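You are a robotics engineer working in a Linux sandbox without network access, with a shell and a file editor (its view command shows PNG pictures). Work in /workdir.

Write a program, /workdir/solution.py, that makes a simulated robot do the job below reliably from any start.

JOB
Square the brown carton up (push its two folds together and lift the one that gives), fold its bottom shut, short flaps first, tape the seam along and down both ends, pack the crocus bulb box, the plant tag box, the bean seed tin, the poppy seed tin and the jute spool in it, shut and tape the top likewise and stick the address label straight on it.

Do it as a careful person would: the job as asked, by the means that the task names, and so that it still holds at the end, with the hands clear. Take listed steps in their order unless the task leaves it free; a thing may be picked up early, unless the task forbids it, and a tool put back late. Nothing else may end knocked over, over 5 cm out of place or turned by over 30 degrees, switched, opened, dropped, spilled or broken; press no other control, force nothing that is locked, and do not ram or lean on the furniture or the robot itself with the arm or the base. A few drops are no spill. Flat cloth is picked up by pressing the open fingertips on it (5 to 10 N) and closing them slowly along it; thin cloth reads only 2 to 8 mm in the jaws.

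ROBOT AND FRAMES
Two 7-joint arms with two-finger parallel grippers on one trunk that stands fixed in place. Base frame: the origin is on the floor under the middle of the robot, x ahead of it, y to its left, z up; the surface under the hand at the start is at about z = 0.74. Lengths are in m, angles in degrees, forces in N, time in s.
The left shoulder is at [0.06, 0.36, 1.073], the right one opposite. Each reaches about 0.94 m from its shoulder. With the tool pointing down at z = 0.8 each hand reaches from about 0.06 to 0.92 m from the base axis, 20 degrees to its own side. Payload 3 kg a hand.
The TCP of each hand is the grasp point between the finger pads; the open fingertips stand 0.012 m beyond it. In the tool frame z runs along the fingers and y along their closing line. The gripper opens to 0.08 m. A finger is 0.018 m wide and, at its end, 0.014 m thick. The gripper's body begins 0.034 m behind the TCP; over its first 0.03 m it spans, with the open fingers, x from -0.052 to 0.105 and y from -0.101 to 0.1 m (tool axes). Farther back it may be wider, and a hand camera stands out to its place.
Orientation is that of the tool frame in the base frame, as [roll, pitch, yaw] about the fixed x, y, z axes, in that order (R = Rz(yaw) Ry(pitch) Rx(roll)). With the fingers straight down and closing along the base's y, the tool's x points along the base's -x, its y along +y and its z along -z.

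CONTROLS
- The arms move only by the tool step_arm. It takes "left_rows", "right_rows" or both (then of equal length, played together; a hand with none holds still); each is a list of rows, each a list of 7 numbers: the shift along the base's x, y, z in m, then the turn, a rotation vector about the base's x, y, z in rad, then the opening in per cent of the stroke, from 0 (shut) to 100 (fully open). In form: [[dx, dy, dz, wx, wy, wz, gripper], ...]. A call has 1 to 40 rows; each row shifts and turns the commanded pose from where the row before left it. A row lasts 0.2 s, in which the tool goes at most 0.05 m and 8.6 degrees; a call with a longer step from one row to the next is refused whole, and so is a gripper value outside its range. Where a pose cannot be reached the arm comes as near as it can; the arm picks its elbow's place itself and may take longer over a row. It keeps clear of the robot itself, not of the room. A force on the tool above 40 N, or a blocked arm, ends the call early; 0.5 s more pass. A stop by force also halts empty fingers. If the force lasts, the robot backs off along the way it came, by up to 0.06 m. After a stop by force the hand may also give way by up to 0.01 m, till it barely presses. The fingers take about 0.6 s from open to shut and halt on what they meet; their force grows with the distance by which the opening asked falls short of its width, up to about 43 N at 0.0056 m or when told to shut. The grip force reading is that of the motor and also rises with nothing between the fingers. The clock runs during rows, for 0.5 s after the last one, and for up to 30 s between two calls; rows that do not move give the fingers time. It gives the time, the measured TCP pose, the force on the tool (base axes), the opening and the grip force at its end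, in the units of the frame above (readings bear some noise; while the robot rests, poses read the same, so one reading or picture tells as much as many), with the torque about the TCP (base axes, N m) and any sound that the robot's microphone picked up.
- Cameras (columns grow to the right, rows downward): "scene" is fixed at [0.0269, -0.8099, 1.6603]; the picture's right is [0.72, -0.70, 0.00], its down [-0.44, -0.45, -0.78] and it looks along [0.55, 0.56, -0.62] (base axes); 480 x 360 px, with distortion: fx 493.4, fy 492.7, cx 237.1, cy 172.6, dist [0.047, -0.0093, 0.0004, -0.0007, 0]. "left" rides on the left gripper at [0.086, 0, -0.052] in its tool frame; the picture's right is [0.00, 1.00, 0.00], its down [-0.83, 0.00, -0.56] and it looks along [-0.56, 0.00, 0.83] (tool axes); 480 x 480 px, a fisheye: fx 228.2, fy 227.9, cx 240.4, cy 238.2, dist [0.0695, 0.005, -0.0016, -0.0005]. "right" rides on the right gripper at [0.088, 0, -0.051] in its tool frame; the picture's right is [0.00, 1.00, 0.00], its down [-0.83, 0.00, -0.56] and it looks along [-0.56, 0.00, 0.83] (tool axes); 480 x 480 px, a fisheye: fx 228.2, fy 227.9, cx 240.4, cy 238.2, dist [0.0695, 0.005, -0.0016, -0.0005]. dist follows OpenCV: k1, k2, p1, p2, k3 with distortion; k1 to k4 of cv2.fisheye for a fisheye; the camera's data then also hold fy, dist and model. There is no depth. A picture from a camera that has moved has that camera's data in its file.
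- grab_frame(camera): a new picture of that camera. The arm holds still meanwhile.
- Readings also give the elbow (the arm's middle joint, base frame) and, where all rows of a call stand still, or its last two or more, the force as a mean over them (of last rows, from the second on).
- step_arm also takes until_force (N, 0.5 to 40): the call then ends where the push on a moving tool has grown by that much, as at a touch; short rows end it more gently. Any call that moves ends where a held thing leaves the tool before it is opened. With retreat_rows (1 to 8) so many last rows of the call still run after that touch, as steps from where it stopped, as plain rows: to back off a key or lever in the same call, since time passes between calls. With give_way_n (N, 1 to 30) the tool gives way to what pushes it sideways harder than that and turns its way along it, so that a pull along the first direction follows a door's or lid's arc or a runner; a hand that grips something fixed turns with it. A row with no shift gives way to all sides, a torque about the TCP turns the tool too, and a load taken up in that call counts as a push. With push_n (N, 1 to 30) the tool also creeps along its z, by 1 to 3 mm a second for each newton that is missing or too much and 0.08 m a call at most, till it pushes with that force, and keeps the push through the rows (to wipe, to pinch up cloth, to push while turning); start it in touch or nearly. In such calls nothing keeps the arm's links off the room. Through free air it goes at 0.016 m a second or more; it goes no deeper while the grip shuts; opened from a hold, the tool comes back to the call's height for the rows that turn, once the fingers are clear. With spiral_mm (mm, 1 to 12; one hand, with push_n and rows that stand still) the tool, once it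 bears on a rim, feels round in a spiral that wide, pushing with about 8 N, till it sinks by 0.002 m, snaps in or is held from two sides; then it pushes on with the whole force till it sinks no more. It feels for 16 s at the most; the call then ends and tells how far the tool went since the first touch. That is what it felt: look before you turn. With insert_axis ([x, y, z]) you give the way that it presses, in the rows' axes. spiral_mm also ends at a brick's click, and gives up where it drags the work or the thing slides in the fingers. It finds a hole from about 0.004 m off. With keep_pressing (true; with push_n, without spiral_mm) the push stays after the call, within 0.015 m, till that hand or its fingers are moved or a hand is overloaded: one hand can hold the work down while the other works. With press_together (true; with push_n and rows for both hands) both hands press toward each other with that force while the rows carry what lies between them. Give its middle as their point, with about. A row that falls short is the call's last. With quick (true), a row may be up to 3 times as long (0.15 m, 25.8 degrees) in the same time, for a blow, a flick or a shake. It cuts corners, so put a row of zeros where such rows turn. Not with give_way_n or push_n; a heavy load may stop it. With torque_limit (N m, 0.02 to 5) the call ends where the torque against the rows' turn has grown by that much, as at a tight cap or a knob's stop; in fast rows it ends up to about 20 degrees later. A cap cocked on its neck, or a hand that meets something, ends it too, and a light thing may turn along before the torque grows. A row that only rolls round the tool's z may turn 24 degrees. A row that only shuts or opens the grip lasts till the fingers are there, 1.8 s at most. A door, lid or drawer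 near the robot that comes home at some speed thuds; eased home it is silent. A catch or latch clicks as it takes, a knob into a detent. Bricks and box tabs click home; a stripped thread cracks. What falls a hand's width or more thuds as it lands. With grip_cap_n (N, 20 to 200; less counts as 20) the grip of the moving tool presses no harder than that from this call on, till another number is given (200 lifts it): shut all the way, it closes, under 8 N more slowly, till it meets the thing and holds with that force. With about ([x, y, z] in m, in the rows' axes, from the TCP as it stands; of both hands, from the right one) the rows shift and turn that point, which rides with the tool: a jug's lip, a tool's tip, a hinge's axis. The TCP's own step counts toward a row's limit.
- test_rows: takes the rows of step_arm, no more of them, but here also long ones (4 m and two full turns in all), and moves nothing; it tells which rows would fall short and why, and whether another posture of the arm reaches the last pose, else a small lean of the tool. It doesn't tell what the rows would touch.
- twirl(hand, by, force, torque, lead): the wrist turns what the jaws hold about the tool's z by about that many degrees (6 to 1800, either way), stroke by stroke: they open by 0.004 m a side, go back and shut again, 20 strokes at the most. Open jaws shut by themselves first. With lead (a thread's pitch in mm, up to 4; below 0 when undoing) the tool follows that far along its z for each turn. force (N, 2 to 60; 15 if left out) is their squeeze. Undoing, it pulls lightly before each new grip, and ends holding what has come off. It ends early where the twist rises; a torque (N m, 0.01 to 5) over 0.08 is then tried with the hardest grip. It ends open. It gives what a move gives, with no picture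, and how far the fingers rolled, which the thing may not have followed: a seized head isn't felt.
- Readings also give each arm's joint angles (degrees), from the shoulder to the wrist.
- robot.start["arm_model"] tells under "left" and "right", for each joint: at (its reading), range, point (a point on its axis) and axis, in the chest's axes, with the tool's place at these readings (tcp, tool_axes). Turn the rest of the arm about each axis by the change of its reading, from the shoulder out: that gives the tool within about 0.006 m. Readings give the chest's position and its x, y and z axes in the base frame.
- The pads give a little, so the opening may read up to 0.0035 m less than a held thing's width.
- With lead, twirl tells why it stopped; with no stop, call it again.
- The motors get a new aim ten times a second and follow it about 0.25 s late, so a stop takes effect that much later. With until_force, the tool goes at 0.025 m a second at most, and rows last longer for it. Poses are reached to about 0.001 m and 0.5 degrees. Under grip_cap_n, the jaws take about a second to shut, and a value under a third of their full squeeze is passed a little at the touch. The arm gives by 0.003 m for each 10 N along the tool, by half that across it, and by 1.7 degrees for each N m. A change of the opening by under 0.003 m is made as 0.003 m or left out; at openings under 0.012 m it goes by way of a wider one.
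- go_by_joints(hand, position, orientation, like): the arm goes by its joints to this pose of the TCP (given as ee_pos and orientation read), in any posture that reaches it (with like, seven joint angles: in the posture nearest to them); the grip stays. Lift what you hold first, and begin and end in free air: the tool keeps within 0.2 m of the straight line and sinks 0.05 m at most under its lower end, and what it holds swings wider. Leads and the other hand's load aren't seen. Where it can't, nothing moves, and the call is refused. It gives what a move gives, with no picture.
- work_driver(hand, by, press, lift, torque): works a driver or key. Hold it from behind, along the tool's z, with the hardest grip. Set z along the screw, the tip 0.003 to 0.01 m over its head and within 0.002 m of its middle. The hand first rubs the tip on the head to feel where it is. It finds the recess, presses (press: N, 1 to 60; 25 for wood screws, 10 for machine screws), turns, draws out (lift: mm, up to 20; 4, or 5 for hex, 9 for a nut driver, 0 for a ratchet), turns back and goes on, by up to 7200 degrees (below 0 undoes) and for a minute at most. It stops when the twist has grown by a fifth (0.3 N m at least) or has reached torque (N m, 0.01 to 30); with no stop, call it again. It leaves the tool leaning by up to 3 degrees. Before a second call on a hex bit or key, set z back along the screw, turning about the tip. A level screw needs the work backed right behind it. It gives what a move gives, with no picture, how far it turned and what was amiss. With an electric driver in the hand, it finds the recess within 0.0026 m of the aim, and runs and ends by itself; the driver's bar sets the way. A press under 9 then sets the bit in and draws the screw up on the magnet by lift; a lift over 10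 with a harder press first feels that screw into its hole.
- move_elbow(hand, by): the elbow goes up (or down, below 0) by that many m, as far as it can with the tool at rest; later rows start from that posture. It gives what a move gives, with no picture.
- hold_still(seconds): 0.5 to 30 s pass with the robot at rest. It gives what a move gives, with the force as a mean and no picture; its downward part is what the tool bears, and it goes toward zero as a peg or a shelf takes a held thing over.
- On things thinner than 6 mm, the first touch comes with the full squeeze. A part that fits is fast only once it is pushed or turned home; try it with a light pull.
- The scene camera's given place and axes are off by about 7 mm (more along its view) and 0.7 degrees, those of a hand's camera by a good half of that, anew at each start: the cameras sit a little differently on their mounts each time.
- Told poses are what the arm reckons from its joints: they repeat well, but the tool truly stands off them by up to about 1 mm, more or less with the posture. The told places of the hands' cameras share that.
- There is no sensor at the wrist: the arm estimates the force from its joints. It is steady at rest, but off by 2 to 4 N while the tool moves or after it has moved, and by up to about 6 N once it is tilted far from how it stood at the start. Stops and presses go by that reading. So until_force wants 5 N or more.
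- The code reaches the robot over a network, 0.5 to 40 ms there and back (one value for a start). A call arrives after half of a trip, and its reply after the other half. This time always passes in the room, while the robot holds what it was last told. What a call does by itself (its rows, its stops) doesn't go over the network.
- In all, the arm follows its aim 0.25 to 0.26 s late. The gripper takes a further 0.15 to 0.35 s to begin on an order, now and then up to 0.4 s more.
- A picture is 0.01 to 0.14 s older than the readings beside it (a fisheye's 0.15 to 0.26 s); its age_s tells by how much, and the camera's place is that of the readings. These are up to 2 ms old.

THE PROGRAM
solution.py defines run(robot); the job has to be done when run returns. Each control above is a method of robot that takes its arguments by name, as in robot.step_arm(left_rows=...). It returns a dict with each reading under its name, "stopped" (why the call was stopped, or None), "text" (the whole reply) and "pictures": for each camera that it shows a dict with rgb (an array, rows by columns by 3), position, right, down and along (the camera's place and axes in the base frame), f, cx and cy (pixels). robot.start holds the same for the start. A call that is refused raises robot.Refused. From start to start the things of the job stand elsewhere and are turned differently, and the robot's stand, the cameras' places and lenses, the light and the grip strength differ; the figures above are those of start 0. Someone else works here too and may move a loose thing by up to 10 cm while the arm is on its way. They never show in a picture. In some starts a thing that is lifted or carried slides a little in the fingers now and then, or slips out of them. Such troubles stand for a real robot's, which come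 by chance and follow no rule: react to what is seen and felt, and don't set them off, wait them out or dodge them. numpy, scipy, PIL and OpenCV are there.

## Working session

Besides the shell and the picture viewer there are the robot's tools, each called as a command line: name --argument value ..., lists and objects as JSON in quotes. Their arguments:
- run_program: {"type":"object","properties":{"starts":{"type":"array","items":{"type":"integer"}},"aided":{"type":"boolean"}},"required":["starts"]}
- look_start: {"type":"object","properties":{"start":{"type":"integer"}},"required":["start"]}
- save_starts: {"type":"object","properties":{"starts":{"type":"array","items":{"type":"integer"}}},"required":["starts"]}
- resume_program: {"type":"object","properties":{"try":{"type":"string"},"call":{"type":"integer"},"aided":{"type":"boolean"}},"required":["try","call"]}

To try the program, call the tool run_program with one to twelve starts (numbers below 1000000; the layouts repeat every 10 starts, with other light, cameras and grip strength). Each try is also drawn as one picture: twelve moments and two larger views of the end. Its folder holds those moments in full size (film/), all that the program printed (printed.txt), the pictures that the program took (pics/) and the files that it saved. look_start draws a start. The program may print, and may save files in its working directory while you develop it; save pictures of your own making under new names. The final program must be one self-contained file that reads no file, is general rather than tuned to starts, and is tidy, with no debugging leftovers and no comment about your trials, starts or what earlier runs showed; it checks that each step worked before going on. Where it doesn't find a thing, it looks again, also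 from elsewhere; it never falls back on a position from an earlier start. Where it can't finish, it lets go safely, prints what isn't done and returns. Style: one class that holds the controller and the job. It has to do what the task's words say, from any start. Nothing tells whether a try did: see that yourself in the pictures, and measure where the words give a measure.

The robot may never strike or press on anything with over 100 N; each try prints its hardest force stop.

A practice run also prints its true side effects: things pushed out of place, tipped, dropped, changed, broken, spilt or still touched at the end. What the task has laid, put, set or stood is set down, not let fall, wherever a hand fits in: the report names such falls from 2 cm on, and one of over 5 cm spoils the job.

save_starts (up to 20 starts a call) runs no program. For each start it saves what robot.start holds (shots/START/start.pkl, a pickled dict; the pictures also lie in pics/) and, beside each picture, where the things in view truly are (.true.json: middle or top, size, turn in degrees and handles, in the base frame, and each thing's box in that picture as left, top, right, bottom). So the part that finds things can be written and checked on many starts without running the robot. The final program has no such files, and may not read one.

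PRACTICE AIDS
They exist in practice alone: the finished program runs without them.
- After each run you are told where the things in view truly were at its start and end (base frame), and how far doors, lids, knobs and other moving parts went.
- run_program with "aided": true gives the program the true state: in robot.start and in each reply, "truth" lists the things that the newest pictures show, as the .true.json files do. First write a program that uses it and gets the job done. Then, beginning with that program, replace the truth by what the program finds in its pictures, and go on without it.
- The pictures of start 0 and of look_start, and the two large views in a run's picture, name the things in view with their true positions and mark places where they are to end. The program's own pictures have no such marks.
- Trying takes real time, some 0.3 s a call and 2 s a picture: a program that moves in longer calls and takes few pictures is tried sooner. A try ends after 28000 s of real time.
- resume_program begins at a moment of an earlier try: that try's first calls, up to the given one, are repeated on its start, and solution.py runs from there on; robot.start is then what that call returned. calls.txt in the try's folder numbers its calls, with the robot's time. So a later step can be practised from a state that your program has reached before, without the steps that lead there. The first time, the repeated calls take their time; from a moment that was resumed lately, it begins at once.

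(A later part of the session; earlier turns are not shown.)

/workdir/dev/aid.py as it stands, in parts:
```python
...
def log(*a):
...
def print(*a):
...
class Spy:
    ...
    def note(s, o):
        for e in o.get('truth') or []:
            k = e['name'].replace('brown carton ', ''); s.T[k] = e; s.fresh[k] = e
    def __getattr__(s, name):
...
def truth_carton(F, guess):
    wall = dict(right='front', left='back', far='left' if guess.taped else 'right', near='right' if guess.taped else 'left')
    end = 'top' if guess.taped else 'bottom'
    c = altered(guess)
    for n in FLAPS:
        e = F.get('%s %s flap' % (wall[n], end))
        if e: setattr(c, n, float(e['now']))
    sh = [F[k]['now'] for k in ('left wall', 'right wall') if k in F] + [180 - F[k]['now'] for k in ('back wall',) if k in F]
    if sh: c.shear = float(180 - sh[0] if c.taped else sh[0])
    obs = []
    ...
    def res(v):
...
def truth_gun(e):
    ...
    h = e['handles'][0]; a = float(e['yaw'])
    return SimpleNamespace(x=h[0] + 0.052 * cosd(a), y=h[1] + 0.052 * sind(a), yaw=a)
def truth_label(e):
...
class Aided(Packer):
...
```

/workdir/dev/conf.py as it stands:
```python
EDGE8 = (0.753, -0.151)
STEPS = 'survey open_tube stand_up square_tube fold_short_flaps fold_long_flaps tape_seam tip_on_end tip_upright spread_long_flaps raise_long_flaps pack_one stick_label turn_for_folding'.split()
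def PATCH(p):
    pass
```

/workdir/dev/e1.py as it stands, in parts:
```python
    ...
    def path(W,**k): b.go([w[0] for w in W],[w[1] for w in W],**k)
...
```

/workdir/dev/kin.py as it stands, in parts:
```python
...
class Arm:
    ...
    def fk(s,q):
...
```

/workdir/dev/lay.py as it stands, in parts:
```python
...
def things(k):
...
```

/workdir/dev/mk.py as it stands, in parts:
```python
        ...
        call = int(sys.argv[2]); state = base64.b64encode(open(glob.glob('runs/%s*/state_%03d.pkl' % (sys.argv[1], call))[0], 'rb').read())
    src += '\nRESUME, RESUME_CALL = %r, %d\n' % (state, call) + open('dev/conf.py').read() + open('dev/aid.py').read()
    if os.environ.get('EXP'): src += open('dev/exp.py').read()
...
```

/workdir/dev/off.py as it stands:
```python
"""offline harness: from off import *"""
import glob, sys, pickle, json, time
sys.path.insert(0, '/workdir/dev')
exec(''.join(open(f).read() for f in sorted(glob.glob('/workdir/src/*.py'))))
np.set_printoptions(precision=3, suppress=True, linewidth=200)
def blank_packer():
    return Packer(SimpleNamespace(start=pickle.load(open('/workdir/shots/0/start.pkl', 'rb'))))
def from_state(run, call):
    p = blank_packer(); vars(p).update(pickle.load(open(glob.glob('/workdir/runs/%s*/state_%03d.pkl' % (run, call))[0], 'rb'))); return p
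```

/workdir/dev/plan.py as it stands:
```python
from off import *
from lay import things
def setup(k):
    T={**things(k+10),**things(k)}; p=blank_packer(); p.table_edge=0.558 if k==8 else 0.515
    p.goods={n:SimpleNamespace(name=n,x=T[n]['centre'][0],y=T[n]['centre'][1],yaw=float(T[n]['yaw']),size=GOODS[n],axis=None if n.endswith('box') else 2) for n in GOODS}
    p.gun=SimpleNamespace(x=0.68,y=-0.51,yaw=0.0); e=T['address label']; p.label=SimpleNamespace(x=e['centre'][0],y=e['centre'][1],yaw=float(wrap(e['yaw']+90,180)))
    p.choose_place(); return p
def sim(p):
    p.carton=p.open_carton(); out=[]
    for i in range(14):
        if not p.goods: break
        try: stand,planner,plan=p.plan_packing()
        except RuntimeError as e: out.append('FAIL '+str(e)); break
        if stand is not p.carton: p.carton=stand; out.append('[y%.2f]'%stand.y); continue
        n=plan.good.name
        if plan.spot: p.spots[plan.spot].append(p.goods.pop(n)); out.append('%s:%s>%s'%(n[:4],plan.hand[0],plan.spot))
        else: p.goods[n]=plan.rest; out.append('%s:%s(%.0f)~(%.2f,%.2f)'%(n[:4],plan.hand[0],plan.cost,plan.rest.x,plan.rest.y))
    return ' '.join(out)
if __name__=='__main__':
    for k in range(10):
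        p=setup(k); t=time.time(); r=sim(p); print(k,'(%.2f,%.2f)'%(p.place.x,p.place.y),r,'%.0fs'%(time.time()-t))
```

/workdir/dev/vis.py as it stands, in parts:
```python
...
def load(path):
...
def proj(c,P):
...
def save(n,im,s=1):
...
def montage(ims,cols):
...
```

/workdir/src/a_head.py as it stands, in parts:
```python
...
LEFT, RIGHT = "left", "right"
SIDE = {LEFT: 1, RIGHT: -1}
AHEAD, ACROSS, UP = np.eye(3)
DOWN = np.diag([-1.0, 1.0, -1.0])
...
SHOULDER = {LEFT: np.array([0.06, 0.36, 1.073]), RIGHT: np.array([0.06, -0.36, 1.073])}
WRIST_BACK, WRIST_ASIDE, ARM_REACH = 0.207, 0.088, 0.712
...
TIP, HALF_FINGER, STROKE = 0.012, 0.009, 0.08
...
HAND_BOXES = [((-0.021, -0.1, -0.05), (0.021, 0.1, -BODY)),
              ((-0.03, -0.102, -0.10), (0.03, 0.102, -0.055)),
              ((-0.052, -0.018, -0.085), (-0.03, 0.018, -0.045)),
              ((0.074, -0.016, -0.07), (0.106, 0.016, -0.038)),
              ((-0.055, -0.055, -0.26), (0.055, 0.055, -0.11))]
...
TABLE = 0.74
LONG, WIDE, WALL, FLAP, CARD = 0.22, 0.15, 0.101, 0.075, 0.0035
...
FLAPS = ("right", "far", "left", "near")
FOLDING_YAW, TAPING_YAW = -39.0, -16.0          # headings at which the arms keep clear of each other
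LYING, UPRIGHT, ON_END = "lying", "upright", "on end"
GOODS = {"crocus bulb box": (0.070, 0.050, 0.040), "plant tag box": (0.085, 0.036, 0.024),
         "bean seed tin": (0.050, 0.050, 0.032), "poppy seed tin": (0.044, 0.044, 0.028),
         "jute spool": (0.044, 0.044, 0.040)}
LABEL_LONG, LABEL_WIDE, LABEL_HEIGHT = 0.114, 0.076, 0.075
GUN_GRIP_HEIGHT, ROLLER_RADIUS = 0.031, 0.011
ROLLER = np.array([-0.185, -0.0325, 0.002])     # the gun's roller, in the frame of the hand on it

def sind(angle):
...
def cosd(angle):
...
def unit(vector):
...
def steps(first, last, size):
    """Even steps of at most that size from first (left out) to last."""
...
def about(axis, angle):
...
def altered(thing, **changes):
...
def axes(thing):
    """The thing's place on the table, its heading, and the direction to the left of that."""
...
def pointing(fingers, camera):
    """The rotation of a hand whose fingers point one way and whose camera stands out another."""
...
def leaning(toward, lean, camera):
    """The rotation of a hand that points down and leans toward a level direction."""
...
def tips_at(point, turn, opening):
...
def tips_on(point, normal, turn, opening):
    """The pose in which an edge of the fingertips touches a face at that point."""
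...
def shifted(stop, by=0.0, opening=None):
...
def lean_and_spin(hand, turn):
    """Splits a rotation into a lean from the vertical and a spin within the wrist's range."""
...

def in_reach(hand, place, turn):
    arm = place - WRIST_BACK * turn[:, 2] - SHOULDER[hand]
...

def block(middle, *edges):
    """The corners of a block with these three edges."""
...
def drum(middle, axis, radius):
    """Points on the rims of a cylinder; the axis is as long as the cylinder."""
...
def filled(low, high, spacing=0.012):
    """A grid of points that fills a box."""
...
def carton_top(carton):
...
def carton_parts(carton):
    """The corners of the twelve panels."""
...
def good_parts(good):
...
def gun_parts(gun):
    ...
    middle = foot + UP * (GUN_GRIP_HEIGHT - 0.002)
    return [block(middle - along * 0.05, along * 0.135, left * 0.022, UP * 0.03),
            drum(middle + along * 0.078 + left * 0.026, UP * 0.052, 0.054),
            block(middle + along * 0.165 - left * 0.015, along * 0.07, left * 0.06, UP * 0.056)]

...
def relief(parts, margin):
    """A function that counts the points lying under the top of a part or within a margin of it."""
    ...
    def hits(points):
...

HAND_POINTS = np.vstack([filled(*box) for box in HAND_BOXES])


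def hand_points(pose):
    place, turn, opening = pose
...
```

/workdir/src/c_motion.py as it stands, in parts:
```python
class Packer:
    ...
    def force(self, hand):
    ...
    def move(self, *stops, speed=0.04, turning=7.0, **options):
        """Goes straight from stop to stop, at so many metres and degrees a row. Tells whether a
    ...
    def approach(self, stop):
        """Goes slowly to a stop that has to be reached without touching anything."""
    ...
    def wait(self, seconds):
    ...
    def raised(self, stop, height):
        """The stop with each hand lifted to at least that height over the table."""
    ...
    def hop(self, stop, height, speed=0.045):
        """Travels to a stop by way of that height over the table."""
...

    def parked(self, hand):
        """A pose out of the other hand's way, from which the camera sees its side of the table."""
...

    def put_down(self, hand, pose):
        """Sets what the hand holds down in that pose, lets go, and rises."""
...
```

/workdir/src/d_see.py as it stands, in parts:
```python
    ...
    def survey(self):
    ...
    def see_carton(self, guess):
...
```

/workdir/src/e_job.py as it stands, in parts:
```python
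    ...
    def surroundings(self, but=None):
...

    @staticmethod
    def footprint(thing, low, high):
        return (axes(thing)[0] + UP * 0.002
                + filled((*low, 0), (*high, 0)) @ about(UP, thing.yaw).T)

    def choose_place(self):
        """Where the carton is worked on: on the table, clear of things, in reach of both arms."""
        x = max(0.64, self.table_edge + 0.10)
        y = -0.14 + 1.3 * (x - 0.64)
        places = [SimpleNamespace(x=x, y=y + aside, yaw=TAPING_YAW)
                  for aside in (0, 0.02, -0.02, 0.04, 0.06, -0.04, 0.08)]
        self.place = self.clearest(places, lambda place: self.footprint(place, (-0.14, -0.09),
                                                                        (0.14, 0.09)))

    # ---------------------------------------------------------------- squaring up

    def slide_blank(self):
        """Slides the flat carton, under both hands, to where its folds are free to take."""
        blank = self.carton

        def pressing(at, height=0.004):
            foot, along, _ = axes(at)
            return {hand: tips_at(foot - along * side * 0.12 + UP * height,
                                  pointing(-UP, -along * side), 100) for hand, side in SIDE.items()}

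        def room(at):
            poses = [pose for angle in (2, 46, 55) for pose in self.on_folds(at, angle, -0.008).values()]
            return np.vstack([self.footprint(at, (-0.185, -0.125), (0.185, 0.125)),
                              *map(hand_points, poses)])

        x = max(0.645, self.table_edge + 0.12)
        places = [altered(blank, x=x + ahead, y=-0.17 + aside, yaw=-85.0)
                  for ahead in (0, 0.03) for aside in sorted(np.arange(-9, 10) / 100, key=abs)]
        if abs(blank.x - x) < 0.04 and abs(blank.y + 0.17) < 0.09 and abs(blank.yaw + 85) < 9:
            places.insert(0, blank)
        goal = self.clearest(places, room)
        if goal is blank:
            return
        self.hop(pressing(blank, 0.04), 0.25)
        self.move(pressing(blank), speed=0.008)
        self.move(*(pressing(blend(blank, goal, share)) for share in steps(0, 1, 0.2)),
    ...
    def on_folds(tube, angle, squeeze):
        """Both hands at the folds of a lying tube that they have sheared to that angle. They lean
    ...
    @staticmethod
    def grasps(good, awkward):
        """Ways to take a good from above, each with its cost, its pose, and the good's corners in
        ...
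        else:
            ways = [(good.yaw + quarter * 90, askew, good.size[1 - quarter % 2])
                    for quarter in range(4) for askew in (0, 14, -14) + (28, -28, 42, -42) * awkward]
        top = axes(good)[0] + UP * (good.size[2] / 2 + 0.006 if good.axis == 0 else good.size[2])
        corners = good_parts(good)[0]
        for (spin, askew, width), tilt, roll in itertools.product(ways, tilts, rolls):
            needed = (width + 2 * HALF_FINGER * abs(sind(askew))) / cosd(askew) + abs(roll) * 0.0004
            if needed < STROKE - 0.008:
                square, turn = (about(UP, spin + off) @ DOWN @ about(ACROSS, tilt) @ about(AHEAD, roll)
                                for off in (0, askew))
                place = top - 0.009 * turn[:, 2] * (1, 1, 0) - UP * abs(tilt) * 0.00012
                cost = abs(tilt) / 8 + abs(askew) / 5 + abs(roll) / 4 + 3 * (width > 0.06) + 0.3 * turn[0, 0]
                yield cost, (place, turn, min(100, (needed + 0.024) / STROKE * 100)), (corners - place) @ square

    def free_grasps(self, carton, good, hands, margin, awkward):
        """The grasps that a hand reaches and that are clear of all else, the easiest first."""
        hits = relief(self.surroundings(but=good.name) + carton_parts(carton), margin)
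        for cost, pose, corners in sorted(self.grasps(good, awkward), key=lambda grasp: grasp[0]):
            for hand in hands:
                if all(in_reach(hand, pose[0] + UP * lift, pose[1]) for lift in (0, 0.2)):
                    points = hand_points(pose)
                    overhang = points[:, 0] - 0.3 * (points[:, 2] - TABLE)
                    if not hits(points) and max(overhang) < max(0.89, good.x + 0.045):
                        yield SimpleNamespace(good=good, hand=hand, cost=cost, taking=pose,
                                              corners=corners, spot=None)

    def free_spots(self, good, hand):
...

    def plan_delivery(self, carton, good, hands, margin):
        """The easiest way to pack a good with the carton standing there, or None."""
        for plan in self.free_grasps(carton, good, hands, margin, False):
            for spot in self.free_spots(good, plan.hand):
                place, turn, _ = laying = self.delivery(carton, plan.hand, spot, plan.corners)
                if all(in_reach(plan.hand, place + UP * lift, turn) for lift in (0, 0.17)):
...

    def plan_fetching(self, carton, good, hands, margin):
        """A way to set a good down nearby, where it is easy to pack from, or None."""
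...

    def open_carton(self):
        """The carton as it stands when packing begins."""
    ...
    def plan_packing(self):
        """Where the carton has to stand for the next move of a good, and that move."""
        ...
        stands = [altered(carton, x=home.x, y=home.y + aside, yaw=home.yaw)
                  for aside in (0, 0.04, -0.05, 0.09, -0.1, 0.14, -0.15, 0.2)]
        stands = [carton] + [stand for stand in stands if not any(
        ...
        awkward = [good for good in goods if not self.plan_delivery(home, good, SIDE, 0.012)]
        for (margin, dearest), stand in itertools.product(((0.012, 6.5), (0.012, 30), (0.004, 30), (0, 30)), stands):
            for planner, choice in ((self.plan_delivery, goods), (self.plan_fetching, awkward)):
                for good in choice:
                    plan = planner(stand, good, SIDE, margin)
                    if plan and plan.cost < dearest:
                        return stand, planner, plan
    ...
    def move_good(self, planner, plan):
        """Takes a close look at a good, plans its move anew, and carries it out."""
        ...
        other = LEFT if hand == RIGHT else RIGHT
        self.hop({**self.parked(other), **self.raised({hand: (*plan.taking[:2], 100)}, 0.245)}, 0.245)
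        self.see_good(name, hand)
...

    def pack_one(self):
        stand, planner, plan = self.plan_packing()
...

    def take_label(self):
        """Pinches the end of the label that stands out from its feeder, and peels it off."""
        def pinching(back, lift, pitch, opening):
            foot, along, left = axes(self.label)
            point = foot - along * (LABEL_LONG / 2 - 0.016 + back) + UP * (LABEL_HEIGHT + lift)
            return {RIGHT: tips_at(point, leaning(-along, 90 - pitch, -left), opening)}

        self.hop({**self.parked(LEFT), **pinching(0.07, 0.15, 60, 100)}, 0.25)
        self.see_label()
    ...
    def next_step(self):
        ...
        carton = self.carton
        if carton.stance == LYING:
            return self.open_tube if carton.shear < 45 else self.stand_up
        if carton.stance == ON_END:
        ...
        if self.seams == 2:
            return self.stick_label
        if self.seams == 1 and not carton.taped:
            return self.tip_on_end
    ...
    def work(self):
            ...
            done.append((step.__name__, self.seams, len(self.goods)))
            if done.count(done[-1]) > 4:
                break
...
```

View /workdir/v/m.png

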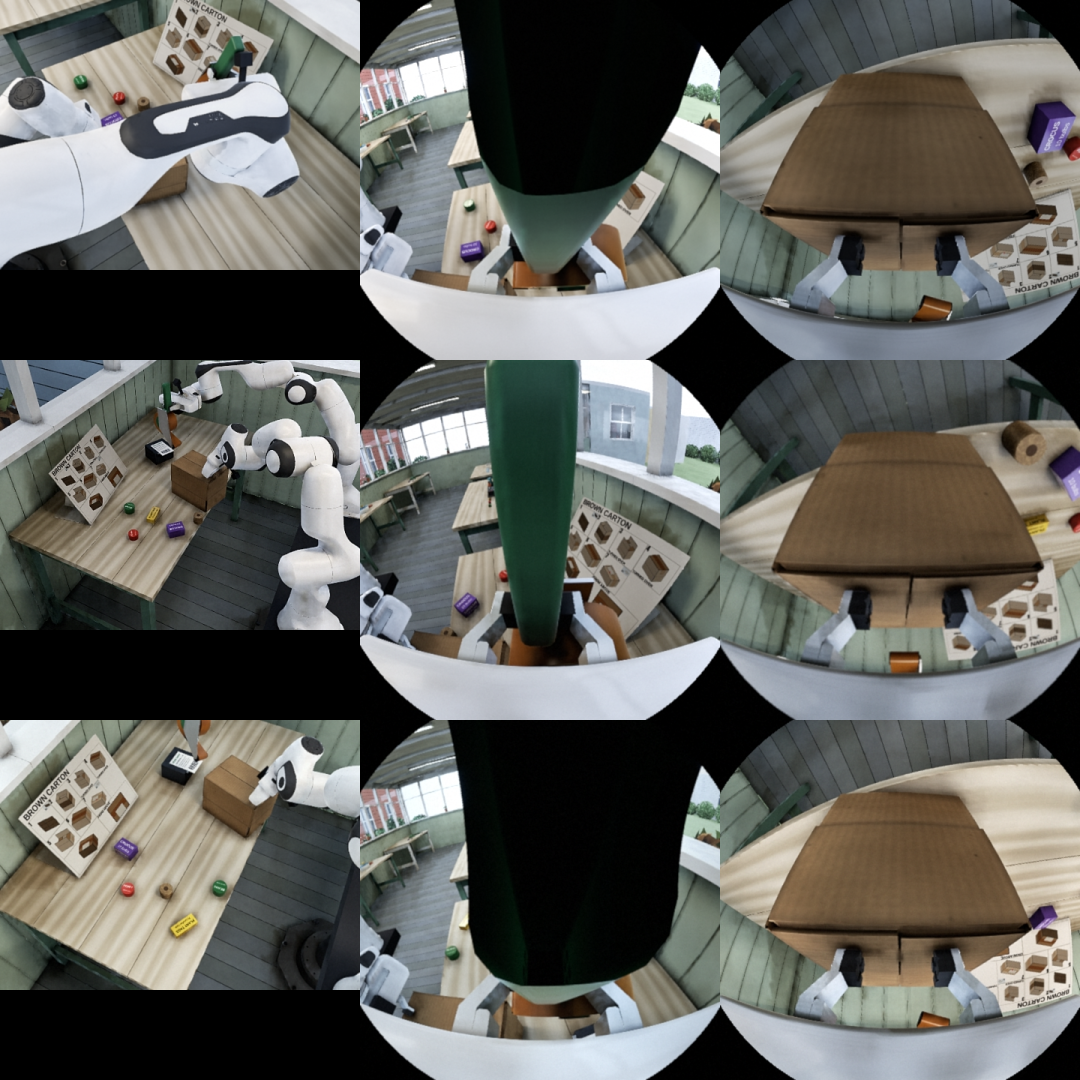

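```bash
cd /workdir; python3 - <<'E'
import sys; sys.path.insert(0,'/workdir/dev')
from vis import *
from kin import *
ims=[]
for k in (0,8,3):
    c=load('shots/%d/pics/000_scene.png'%k); S=pickle.load(open('shots/%d/start.pkl'%k,'rb')); im=c['rgb'].copy()
    for h in ('left','right'):
        a=Arm(h,S); t,R,P,Ax=a.fk(a.at); f=P[5]-P[3]; side=np.cross(f,R[:,2]); side/=np.linalg.norm(side)
        for s,col in((0,(255,255,0)),(0.13,(255,0,0)),(-0.055,(0,0,255))):
            u=proj(c,P[5]+side*s); cv2.circle(im,tuple(int(x) for x in u),3,col,-1)
    ims.append(im)
save('m',montage(ims,3),1)
E
```

```text
(no output)
```

View /workdir/v/m.png

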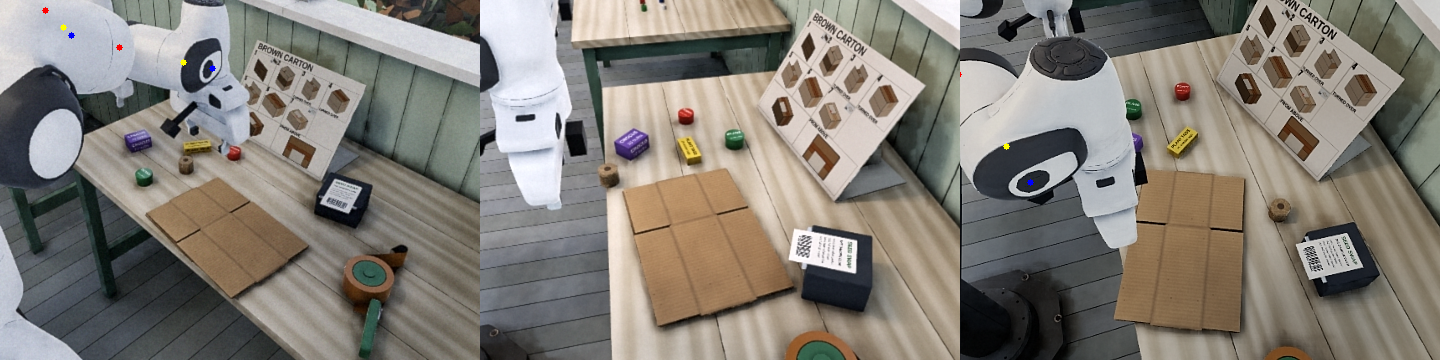

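```bash
cd /workdir
python3 - <<'E'
import re
def sub(path, pairs):
    s=open(path).read()
    for a,b in pairs:
        assert s.count(a)==1,(s.count(a),a)
        s=s.replace(a,b)
    open(path,'w').write(s)
open('/workdir/dev/ed.py','w').write('''def sub(path, *pairs):
    path='/workdir/'+path; s=open(path).read()
    for a,b in pairs:
        assert s.count(a)==1,(s.count(a),a)
        s=s.replace(a,b)
    open(path,'w').write(s)
def between(path, first, last, new):
    """replaces from the line starting with first up to (not including) last"""
    path='/workdir/'+path; s=open(path).read()
    assert s.count(first)==1,(s.count(first),first)
    i=s.index(first); j=s.index(last,i+1) if last else len(s)
    open(path,'w').write(s[:i]+new+s[j:])
''')
import sys; sys.path.insert(0,'/workdir/dev')
from ed import *
between('src/a_head.py','def in_reach(','def block(','''def wrist(hand, place, turn):
    back = place - WRIST_BACK * turn[:, 2]
    inward = SHOULDER[hand] - back
    return back + WRIST_ASIDE * unit(inward - turn[:, 2] * (inward @ turn[:, 2]))


def in_reach(hand, place, turn):
    return (np.linalg.norm(wrist(hand, place, turn) - SHOULDER[hand]) < ARM_REACH
            and -60 <= lean_and_spin(hand, turn)[1] * -SIDE[hand] <= 200)


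''')
sub('src/a_head.py',('[-0.185, -0.0325, 0.002]','[-0.175, -0.0325, 0.002]'),
 ('middle - along * 0.05,','middle - along * 0.06,'),('along * 0.078 +','along * 0.068 +'),('along * 0.165 -','along * 0.155 -'),
 ('''HAND_POINTS = np.vstack([filled(*box) for box in HAND_BOXES])
''','''HAND_POINTS = np.vstack([filled(*box) for box in HAND_BOXES])
BOWL = np.vstack([drum(-UP * 0.058 * cosd(angle), UP * 1e-4, 0.058 * sind(angle))[:18:2]
                  for angle in (10, 35, 60, 90)])
'''))
s=open('/workdir/src/a_head.py').read().rstrip('\n')+'''


def forearm_points(hand, pose):
    """Points under the wrist and the forearm, which bulges to one side."""
    end = wrist(hand, *pose[:2])
    back = unit(SHOULDER[hand] + UP * 0.1 - end)
    aside = unit(np.cross(pose[1][:, 2], back))
    return np.vstack([end + back * far + aside * wide + BOWL
                      for far in (0, 0.05, 0.1, 0.15, 0.2) for wide in (0, 0.035, 0.07)])


'''
open('/workdir/src/a_head.py','w').write(s)
sub('dev/aid.py',('0.052 * cosd(a)','0.062 * cosd(a)'),('0.052 * sind(a)','0.062 * sind(a)'))
between('src/c_motion.py','    def parked(','    def put_down(','''    def parked(self, hand, *poses):
        """A stop out of the way of the other hand, also when that one goes to these poses."""
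        side = SIDE[hand]
        aside = max([0.34 - 0.12 * side] + [0.36 + side * pose[0][1] for pose in poses])
        return {hand: (np.array([0.64, side * aside, TABLE + 0.32]), DOWN, 100)}

''')
sub('src/e_job.py',
('''            foot, along, _ = axes(at)
            return {hand: tips_at(foot - along * side * 0.12 + UP * height,
''','''            foot, along, ahead = axes(at)
            return {hand: tips_at(foot - along * side * 0.13 + ahead * nearer + UP * height,
'''),
('''        blank = self.carton

        def pressing''','''        blank = self.carton
        nearer = np.clip(0.65 - blank.x, -0.09, 0)

        def pressing'''),
('''        for cost, pose, corners in sorted(self.grasps(good, awkward), key=lambda grasp: grasp[0]):
            for hand in hands:
                if all(in_reach(hand, pose[0] + UP * lift, pose[1]) for lift in (0, 0.2)):
                    points = hand_points(pose)
                    overhang = points[:, 0] - 0.3 * (points[:, 2] - TABLE)
                    if not hits(points) and max(overhang) < max(0.89, good.x + 0.045):
                        yield SimpleNamespace(good=good, hand=hand, cost=cost, taking=pose,
                                              corners=corners, spot=None)
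''','''        plans = [SimpleNamespace(good=good, hand=hand, taking=pose, corners=corners, spot=None,
                                 cost=cost + 10 * max(0, -SIDE[hand] * (good.y + 0.05) - 0.05))
                 for cost, pose, corners in self.grasps(good, awkward) for hand in hands]
        for plan in sorted(plans, key=lambda plan: plan.cost):
            place, turn, _ = plan.taking
            if all(in_reach(plan.hand, place + UP * lift, turn) for lift in (0, 0.2)):
                points = hand_points(plan.taking)
                overhang = points[:, 0] - 0.3 * (points[:, 2] - TABLE)
                if (max(overhang) < max(0.89, good.x + 0.045) and not hits(points)
                        and not hits(forearm_points(plan.hand, plan.taking))):
                    yield plan
'''),
('''self.hop({**self.parked(other), **self.raised({hand: (*plan.taking[:2], 100)}, 0.245)}, 0.245)''',
 '''self.hop({**self.parked(other, plan.taking, plan.laying),
                  **self.raised({hand: (*plan.taking[:2], 100)}, 0.245)}, 0.245)'''),
)
E
cd dev; python3 plan.py
```

```text
0 (0.64,-0.14) croc:l>left plan:l>left bean:l>near jute:l>right popp:l(5)~(0.75,0.15) popp:l>far 0s
1 (0.64,-0.14) croc:l>left plan:l>left bean:l>near jute:l>right FAIL no hand can get at the poppy seed tin 7s
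2 (0.64,-0.14) croc:l>left plan:l>left bean:l>near popp:l>far [y0.06] jute:r(6)~(0.62,-0.37) jute:r>right 3s
3 (0.64,-0.14) croc:l>left plan:l>left bean:l>near popp:l>far FAIL no hand can get at the jute spool 8s
4 (0.64,-0.14) plan:l>left bean:l>near popp:l>far [y-0.19] croc:l(4)~(0.71,0.11) croc:r>left [y0.06] jute:r(11)~(0.62,-0.37) jute:r>right 11s
5 (0.64,-0.16) croc:l>left bean:l>near jute:l>right popp:l(-0)~(0.67,0.11) popp:r>far FAIL no hand can get at the plant tag box 15s
6 (0.64,-0.14) plan:l>left bean:l>near popp:l>far [y-0.05] jute:r(4)~(0.62,-0.37) jute:r>right [y-0.24] croc:l(14)~(0.75,0.15) [y-0.14] croc:l>left 5s
7 (0.64,-0.14) croc:l>left plan:l>left bean:l>near popp:l>far [y0.06] jute:r(6)~(0.62,-0.37) jute:r>right 3s
8 (0.66,-0.12) croc:l>left plan:l>left popp:l>near bean:l(5)~(0.75,0.15) bean:l>far [y-0.17] jute:r>right 3s
9 (0.64,-0.14) plan:l>left bean:l>near popp:l>far jute:l>right croc:l(4)~(0.75,0.23) croc:l>left 0s
```

```bash
cd /workdir; python3 - <<'E'
import sys; sys.path.insert(0,'/workdir/dev')
from ed import *
between('src/e_job.py','    def plan_fetching(','    def open_carton(','''    @staticmethod
    def setting_down(good, taking):
        """The good as it will stand, and the hand's pose for that. A tin or spool that lies on
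        its side is tipped so far that it settles on its end."""
        place, turn, opening = taking
        if good.axis != 0:
            return good, taking
        foot, tip = axes(good)[0], about(turn[:, 1], -62)
        lowest = ((good_parts(good)[0] - foot) @ tip.T)[:, 2].min()
        middle = tip @ (UP * good.size[2] / 2) * (1, 1, 0)
        return (altered(good, size=GOODS[good.name], axis=2),
                (foot + tip @ (place - foot) - middle - UP * lowest, tip @ turn, opening))

    def plan_fetching(self, carton, good, hands, margin):
        """A way to set a good down beside the carton's lane, where it is easy to pack from."""
        others = self.surroundings(but=good.name) + carton_parts(carton)
        hits, crowds = relief(others, 0.012), relief(others, 0.04)
        places = [(x, y) for x in np.arange(self.table_edge + 0.07, 0.8, 0.03)
                  for y in np.arange(-0.62, 0.42, 0.03) if abs(y - self.place.y) > LANE + 0.07]
        places.sort(key=lambda place: np.hypot(place[0] - good.x, place[1] - good.y))
        for plan in itertools.islice(self.free_grasps(carton, good, hands, margin, True), 12):
            standing, (place, turn, opening) = self.setting_down(good, plan.taking)
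            for (x, y), spin in itertools.product(places, (0, 30, -30)):
                rest = altered(standing, x=x, y=y, yaw=good.yaw + spin)
                laying = (axes(rest)[0] + about(UP, spin) @ (place - axes(good)[0]),
                          about(UP, spin) @ turn, opening)
                if (all(in_reach(plan.hand, laying[0] + UP * lift, laying[1]) for lift in (0, 0.2))
                        and not crowds(good_parts(rest)[0]) and not hits(hand_points(laying))
                        and not hits(forearm_points(plan.hand, laying))):
                    after = self.plan_delivery(self.open_carton(), rest, SIDE, 0.016)
                    if after and after.cost < 1:
                        return altered(plan, laying=(*laying[:2], 0), rest=rest)
        return None

    def plan_clearing(self):
        """A way to set aside a good that the carton would stand on or in front of, or None."""
        plans = (self.plan_fetching(self.carton, good, SIDE, margin) for margin in (0.012, 0.004)
                 for good in self.goods.values() if abs(good.y - self.place.y) < LANE)
        return next(filter(None, plans), None)

''')
sub('src/a_head.py',('LYING, UPRIGHT, ON_END =','LANE = 0.2                                      # kept free of goods to either side of the carton\nLYING, UPRIGHT, ON_END ='))
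sub('src/e_job.py',
('''        """The easiest way to pack a good with the carton standing there, or None."""
''','''        """The easiest way to pack a good with the carton standing there, or None."""
        if good.axis == 0:
            return None
'''),
('''        else:
            ways = [(good.yaw + quarter * 90, askew,''','''        elif good.axis == 0:
            ways, tilts, rolls = [(good.yaw + half, 0, good.size[1]) for half in (0, 180)], (24, 16), (0,)
        else:
            ways = [(good.yaw + quarter * 90, askew,'''),
('''        top = axes(good)[0] + UP * (good.size[2] / 2 + 0.006 if good.axis == 0 else good.size[2])
''','''        top = axes(good)[0] + UP * (good.size[2] / 2 + 0.003 if good.axis == 0 else good.size[2] - 0.003)
'''),
('''place = top - 0.009 * turn[:, 2] * (1, 1, 0) - UP * abs(tilt) * 0.00012''',
 '''place = top - 0.006 * turn[:, 2] * (1, 1, 0) - UP * abs(tilt) * 0.00006'''),
('''for aside in (0, 0.04, -0.05, 0.09, -0.1, 0.14, -0.15, 0.2)]''','''for aside in (0, 0.04, -0.05, 0.09, -0.1, 0.14, -0.15, 0.2, 0.25)]'''),
('''    def pack_one(self):''','''    def clear_lane(self):
        self.move_good(self.plan_fetching, self.plan_clearing())

    def pack_one(self):'''),
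('''        if carton.stance == LYING:
''','''        if carton.stance == LYING and carton.shear < 10 and self.plan_clearing():
            return self.clear_lane
        if carton.stance == LYING:
'''),
('done.count(done[-1]) > 4','done.count(done[-1]) > 7'),
('''    def take_label(self):
        """Pinches the end of the label that stands out from its feeder, and peels it off."""
        def pinching(back, lift, pitch, opening):
            foot, along, left = axes(self.label)
            point = foot - along * (LABEL_LONG / 2 - 0.016 + back) + UP * (LABEL_HEIGHT + lift)
            return {RIGHT: tips_at(point, leaning(-along, 90 - pitch, -left), opening)}

''','''    def on_label(self, back, lift, pitch, opening):
        foot, along, left = axes(self.label)
        point = foot - along * (LABEL_LONG / 2 - 0.016 + back) + UP * (LABEL_HEIGHT + lift)
        return {RIGHT: tips_at(point, leaning(-along, 90 - pitch, -left), opening)}

    def room_for_label(self):
        """How far the carton has to go to the left for the wrist to come down at the label."""
        poses = [self.on_label(back, 0, 36, 32)[RIGHT] for back in (0, 0.04)]
        points = np.vstack([hand_points(pose) for pose in poses]
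                           + [forearm_points(RIGHT, pose) for pose in poses])
        return min(np.arange(0, 0.21, 0.02), key=lambda aside: relief(
            carton_parts(altered(self.carton, y=self.carton.y + aside)), 0.004)(points))

    def push_aside(self):
        """Pushes the shut carton to the left with the open fingers."""
        carton, aside = self.carton, self.room_for_label() + 0.015
        _, along, left = axes(carton)
        point = carton_top(carton) - left * (WIDE / 2 + CARD) - UP * 0.03
        pushing = {RIGHT: tips_on(point, -left, pointing(-UP, -left), 100)}
        self.hop({**self.parked(LEFT, pushing[RIGHT]), **shifted(pushing, -left * 0.015)}, 0.2)
        way = unit(left + ACROSS)
        self.move(shifted(pushing, way * aside), speed=0.01)
        self.move(shifted(pushing, way * (aside - 0.015)), speed=0.01)
        x, y, _ = axes(carton)[0] + way * aside
        self.see_carton(altered(carton, x=x, y=y))

    def take_label(self):
        """Pinches the end of the label that stands out from its feeder, and peels it off."""
        pinching = self.on_label
'''),
('''            return self.stick_label
''','''            return self.push_aside if self.room_for_label() else self.stick_label
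'''),
)
sub('dev/conf.py',("turn_for_folding'","turn_for_folding clear_lane push_aside'"))
open('/workdir/dev/plan.py','w').write('''from off import *
from lay import things
import re,glob
def setup(k):
    T={**things(k+10),**things(k)}; p=blank_packer(); p.table_edge=0.558 if k==8 else 0.515
    p.goods={n:SimpleNamespace(name=n,x=T[n]['centre'][0],y=T[n]['centre'][1],yaw=float(T[n]['yaw']),size=GOODS[n],axis=None if n.endswith('box') else 2) for n in GOODS}
    st=pickle.load(open(sorted(glob.glob('/workdir/runs/07[03]_start*%d/state_0*.pkl'%k))[1],'rb')); p.gun=st['gun']; p.carton=st['carton']; p.label=st['label']
    p.choose_place(); return p
def sim(p):
    out=[]
    for i in range(5):
        plan=p.plan_clearing()
        if not plan: break
        n=plan.good.name; p.goods[n]=plan.rest; out.append('%s:%s(%.0f)~(%.2f,%.2f)'%(n[:4],plan.hand[0],plan.cost,plan.rest.x,plan.rest.y))
    out.append('|')
    p.carton=p.open_carton()
    for i in range(14):
        if not p.goods: break
        try: stand,planner,plan=p.plan_packing()
        except RuntimeError as e: out.append('FAIL '+str(e)); break
        if stand is not p.carton: p.carton=stand; out.append('[y%.2f]'%stand.y); continue
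        n=plan.good.name
        if plan.spot: p.spots[plan.spot].append(p.goods.pop(n)); out.append('%s:%s>%s'%(n[:4],plan.hand[0],plan.spot))
        else: p.goods[n]=plan.rest; out.append('%s:%s(%.0f)~(%.2f,%.2f)'%(n[:4],plan.hand[0],plan.cost,plan.rest.x,plan.rest.y))
    p.carton=altered(p.open_carton(),**dict.fromkeys(FLAPS,90.0)); out.append('push %.2f'%p.room_for_label())
    return ' '.join(out)
if __name__=='__main__':
    for k in range(10):
        p=setup(k); t=time.time(); r=sim(p); print(k,'gun(%.2f,%.2f)'%(p.gun.x,p.gun.y),r,'%.0fs'%(time.time()-t))
    p=setup(0); n='poppy seed tin'
    for yaw in (0,40,90,130):
        p.goods[n]=g=altered(p.goods[n],x=0.768,y=0.2,yaw=yaw,axis=0,size=(0.028,0.044,0.044)); p.goods={n:g}
        pl=p.plan_fetching(p.open_carton(),g,SIDE,0.012)
        print(pl and (pl.taking[0],pl.taking[1][:,0],pl.laying[0],pl.laying[1][:,0],pl.rest.x,pl.rest.y))
''')
E
cd dev; python3 plan.py
```

```text
0 gun(0.70,-0.56) | croc:l>left plan:l>left bean:l>near jute:l>right popp:l(6)~(0.80,0.13) popp:l>far push 0.00 0s
1 gun(0.69,-0.50) popp:r(6)~(0.77,0.13) | croc:l>left plan:l>left bean:l>near popp:l>far jute:l>right push 0.06 0s
2 gun(0.70,-0.54) jute:r(3)~(0.61,-0.47) | croc:l>left plan:l>left bean:l>near popp:l>far jute:r>right push 0.06 0s
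3 gun(0.69,-0.49) jute:r(6)~(0.77,-0.62) | croc:l>left plan:l>left bean:l>near popp:l>far jute:r>right push 0.06 0s
4 gun(0.71,-0.57) croc:l(-0)~(0.58,0.22) | croc:l>left plan:l>left bean:l>near popp:l>far [y0.06] jute:r(11)~(0.68,-0.44) jute:r>right push 0.00 11s
5 gun(0.79,-0.50) plan:r(12)~(0.58,0.19) | croc:l>left plan:r>left bean:l>near jute:l>right [y-0.12] popp:l>far push 0.06 275s
6 gun(0.69,-0.63) croc:r(14)~(0.61,0.28) jute:r(1)~(0.71,-0.50) | croc:l>left plan:l>left bean:l>near popp:l>far jute:r>right push 0.00 0s
7 gun(0.71,-0.52) jute:r(4)~(0.61,-0.44) | croc:l>left plan:l>left bean:l>near popp:l>far jute:r>right push 0.06 0s
8 gun(0.80,-0.50) jute:l(-0)~(0.63,0.28) | croc:l>left plan:l>left popp:l>near jute:l>right bean:l(5)~(0.78,0.16) bean:l>far push 0.04 0s
9 gun(0.76,-0.43) | plan:l>left bean:l>near popp:l>far jute:l>right croc:l(4)~(0.80,0.22) croc:l>left push 0.08 0s
None
None
None
None
```

```bash
cd /workdir; python3 - <<'E'
import sys; sys.path.insert(0,'/workdir/dev')
from ed import *
between('src/e_job.py','    def plan_fetching(','    def plan_clearing(','''    def plan_fetching(self, carton, good, hands, margin, dearest=np.inf):
        """A way to set a good down beside the carton's lane, where it is easy to pack from."""
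        others = self.surroundings(but=good.name) + carton_parts(carton)
        hits, crowds = relief(others, 0.012), relief(others, 0.035)
        rests = [altered(good, x=x, y=y, yaw=good.yaw + spin) for spin in (0, 30, -30, 60, -60)
                 for x in np.arange(self.table_edge + 0.06, 0.78, 0.03)
                 for y in np.arange(-0.62, 0.42, 0.03) if abs(y - self.place.y) > LANE + 0.07]
        rests = [rest for rest in rests if not crowds(good_parts(rest)[0])]
        for plan in itertools.islice(self.free_grasps(carton, good, hands, margin, True, dearest), 8):
            standing, (place, turn, opening) = self.setting_down(good, plan.taking)
            for rest in sorted(rests, key=lambda rest: np.hypot(rest.x - good.x, rest.y - good.y)
                               + self.crossing(plan.hand, rest) + abs(rest.yaw - good.yaw) / 1000):
                spin = about(UP, rest.yaw - good.yaw)
                laying = (axes(rest)[0] + spin @ (place - axes(good)[0]), spin @ turn, opening)
                if (all(in_reach(plan.hand, laying[0] + UP * lift, laying[1]) for lift in (0, 0.2))
                        and not hits(hand_points(laying)) and not hits(forearm_points(plan.hand, laying))):
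                    stood = altered(standing, x=rest.x, y=rest.y, yaw=rest.yaw)
                    if self.plan_delivery(self.open_carton(), stood, SIDE, 0.016, 2):
                        return altered(plan, laying=(*laying[:2], 0), rest=stood)
                    rests.remove(rest)
        return None

''')
sub('src/e_job.py',
('(24, 16), (0,)','(-22, -14), (0,)'),('about(turn[:, 1], -62)','about(turn[:, 1], 62)'),
('''    def free_grasps(self, carton, good, hands, margin, awkward):''','''    @staticmethod
    def crossing(hand, good):
        """The cost of reaching over to the other arm's side."""
        return 10 * max(0, -SIDE[hand] * (good.y + 0.05) - 0.05)

    def free_grasps(self, carton, good, hands, margin, awkward, dearest):'''),
('''cost=cost + 10 * max(0, -SIDE[hand] * (good.y + 0.05) - 0.05))
                 for cost, pose, corners in self.grasps(good, awkward) for hand in hands]''',
'''cost=cost + self.crossing(hand, good))
                 for cost, pose, corners in self.grasps(good, awkward, dearest) for hand in hands]'''),
('    def grasps(good, awkward):','    def grasps(good, awkward, dearest):'),
('''            if needed < STROKE - 0.008:
''','''            cost = abs(tilt) / 8 + abs(askew) / 5 + abs(roll) / 4 + 3 * (width > 0.06) + 0.3 * (1 - cosd(spin))
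            if needed < STROKE - 0.008 and cost < dearest:
'''),
('''                cost = abs(tilt) / 8 + abs(askew) / 5 + abs(roll) / 4 + 3 * (width > 0.06) + 0.3 * turn[0, 0]
''',''),
('def plan_delivery(self, carton, good, hands, margin):','def plan_delivery(self, carton, good, hands, margin, dearest=np.inf):'),
('self.free_grasps(carton, good, hands, margin, False):','self.free_grasps(carton, good, hands, margin, False, dearest):'),
('''                    plan = planner(stand, good, SIDE, margin)
                    if plan and plan.cost < dearest:''','''                    plan = planner(stand, good, SIDE, margin, dearest)
                    if plan:'''),
('((0.012, 6.5), (0.012, 30)','((0.012, 7), (0.012, 30)'),
)
E
cd dev; python3 plan.py
```

```text
0 gun(0.70,-0.56) | croc:l>left plan:l>left bean:l>near jute:l>right popp:l(7)~(0.76,0.13) popp:l>far push 0.00 0s
1 gun(0.69,-0.50) popp:r(7)~(0.76,-0.62) | croc:l>left plan:l>left bean:l>near popp:r>far jute:l>right push 0.06 0s
2 gun(0.70,-0.54) jute:r(3)~(0.64,-0.47) | croc:l>left plan:l>left bean:l>near popp:l>far jute:r>right push 0.06 0s
3 gun(0.69,-0.49) jute:r(7)~(0.76,-0.62) | croc:l>left plan:l>left bean:l>near popp:l>far jute:r>right push 0.06 0s
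4 gun(0.71,-0.57) croc:l(0)~(0.57,0.16) | croc:l>left plan:l>left bean:l>near popp:l>far [y0.06] jute:r(12)~(0.67,-0.44) jute:r>right push 0.00 14s
5 gun(0.79,-0.50) plan:r(12)~(0.57,-0.47) | croc:l>left plan:r>left bean:l>near jute:l>right popp:l(0)~(0.70,0.16) popp:r>far push 0.06 1s
6 gun(0.69,-0.63) croc:r(14)~(0.60,0.28) jute:r(2)~(0.70,-0.50) | croc:l>left plan:l>left bean:l>near popp:l>far jute:r>right push 0.00 0s
7 gun(0.71,-0.52) jute:r(5)~(0.60,-0.44) | croc:l>left plan:l>left bean:l>near popp:l>far jute:r>right push 0.06 0s
8 gun(0.80,-0.50) jute:l(0)~(0.62,0.28) | croc:l>left plan:l>left popp:l>near jute:l>right bean:l(5)~(0.77,0.16) bean:l>far push 0.04 0s
9 gun(0.76,-0.43) | plan:l>left bean:l>near popp:l>far jute:l>right croc:l(5)~(0.76,0.22) croc:l>left push 0.08 0s
(array([0.767, 0.2  , 0.764]), array([-0.97 ,  0.   , -0.242]), array([0.756, 0.191, 0.765]), array([-0.335, -0.579,  0.743]), np.float64(0.7550000000000001), np.float64(0.19000000000000072))
(array([0.767, 0.199, 0.764]), array([-0.743, -0.624, -0.242]), array([0.696, 0.191, 0.765]), array([-0.513, -0.43 ,  0.743]), np.float64(0.6950000000000001), np.float64(0.19000000000000072))
(array([0.768, 0.201, 0.764]), array([ 0.   ,  0.97 , -0.242]), array([0.755, 0.219, 0.765]), array([0.   , 0.669, 0.743]), np.float64(0.7550000000000001), np.float64(0.22000000000000075))
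(array([0.767, 0.201, 0.764]), array([-0.624,  0.743, -0.242]), array([0.725, 0.219, 0.765]), array([-0.116,  0.659,  0.743]), np.float64(0.7250000000000001), np.float64(0.22000000000000075))
```

```bash
cd /workdir; cat > dev/exp.py <<'E'

def _work(s):
    s.survey()
    if s.carton.shear < 10: s.slide_blank()
    tube = s.carton; along = axes(tube)[1]
    def rep(tag):
        s.robot.fresh = {}; s.robot.grab_frame(camera='scene'); F = s.robot.fresh
        log('X', tag, 'F %.0f %.0f' % (s.force(LEFT) @ -along, s.force(RIGHT) @ along), [round(F[k]['now'], 1) for k in ('left wall', 'right wall', 'back wall') if k in F], F.get('brown carton', {}).get('tilt'))
    ready = s.on_folds(tube, 2, -0.008)
    s.hop(shifted(ready, UP * 0.08), 0.25); s.approach(ready)
    s.move(s.on_folds(tube, 2, 0.0125), speed=0.005); rep('pressed')
    s.move(*(s.on_folds(tube, a, 0.0125) for a in steps(2, 15, 2)), speed=0.005); rep('15')
    s.wait(2); rep('w2')
    for q in (0.0135, 0.0145, 0.0155, 0.0165, 0.0175, 0.0185):
        if s.force(LEFT) @ -along < 14 or s.force(LEFT) @ -along > 36: break
        s.move(s.on_folds(tube, 15, q), speed=0.002); rep(q)
    s.wait(3); rep('w3')
    s.move(*(s.on_folds(tube, a, 0.0125) for a in steps(15, 25, 2)), speed=0.005); rep('25')
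Aided.work = _work
E
EXP=1 python3 dev/mk.py
```

```text
(no output)
```

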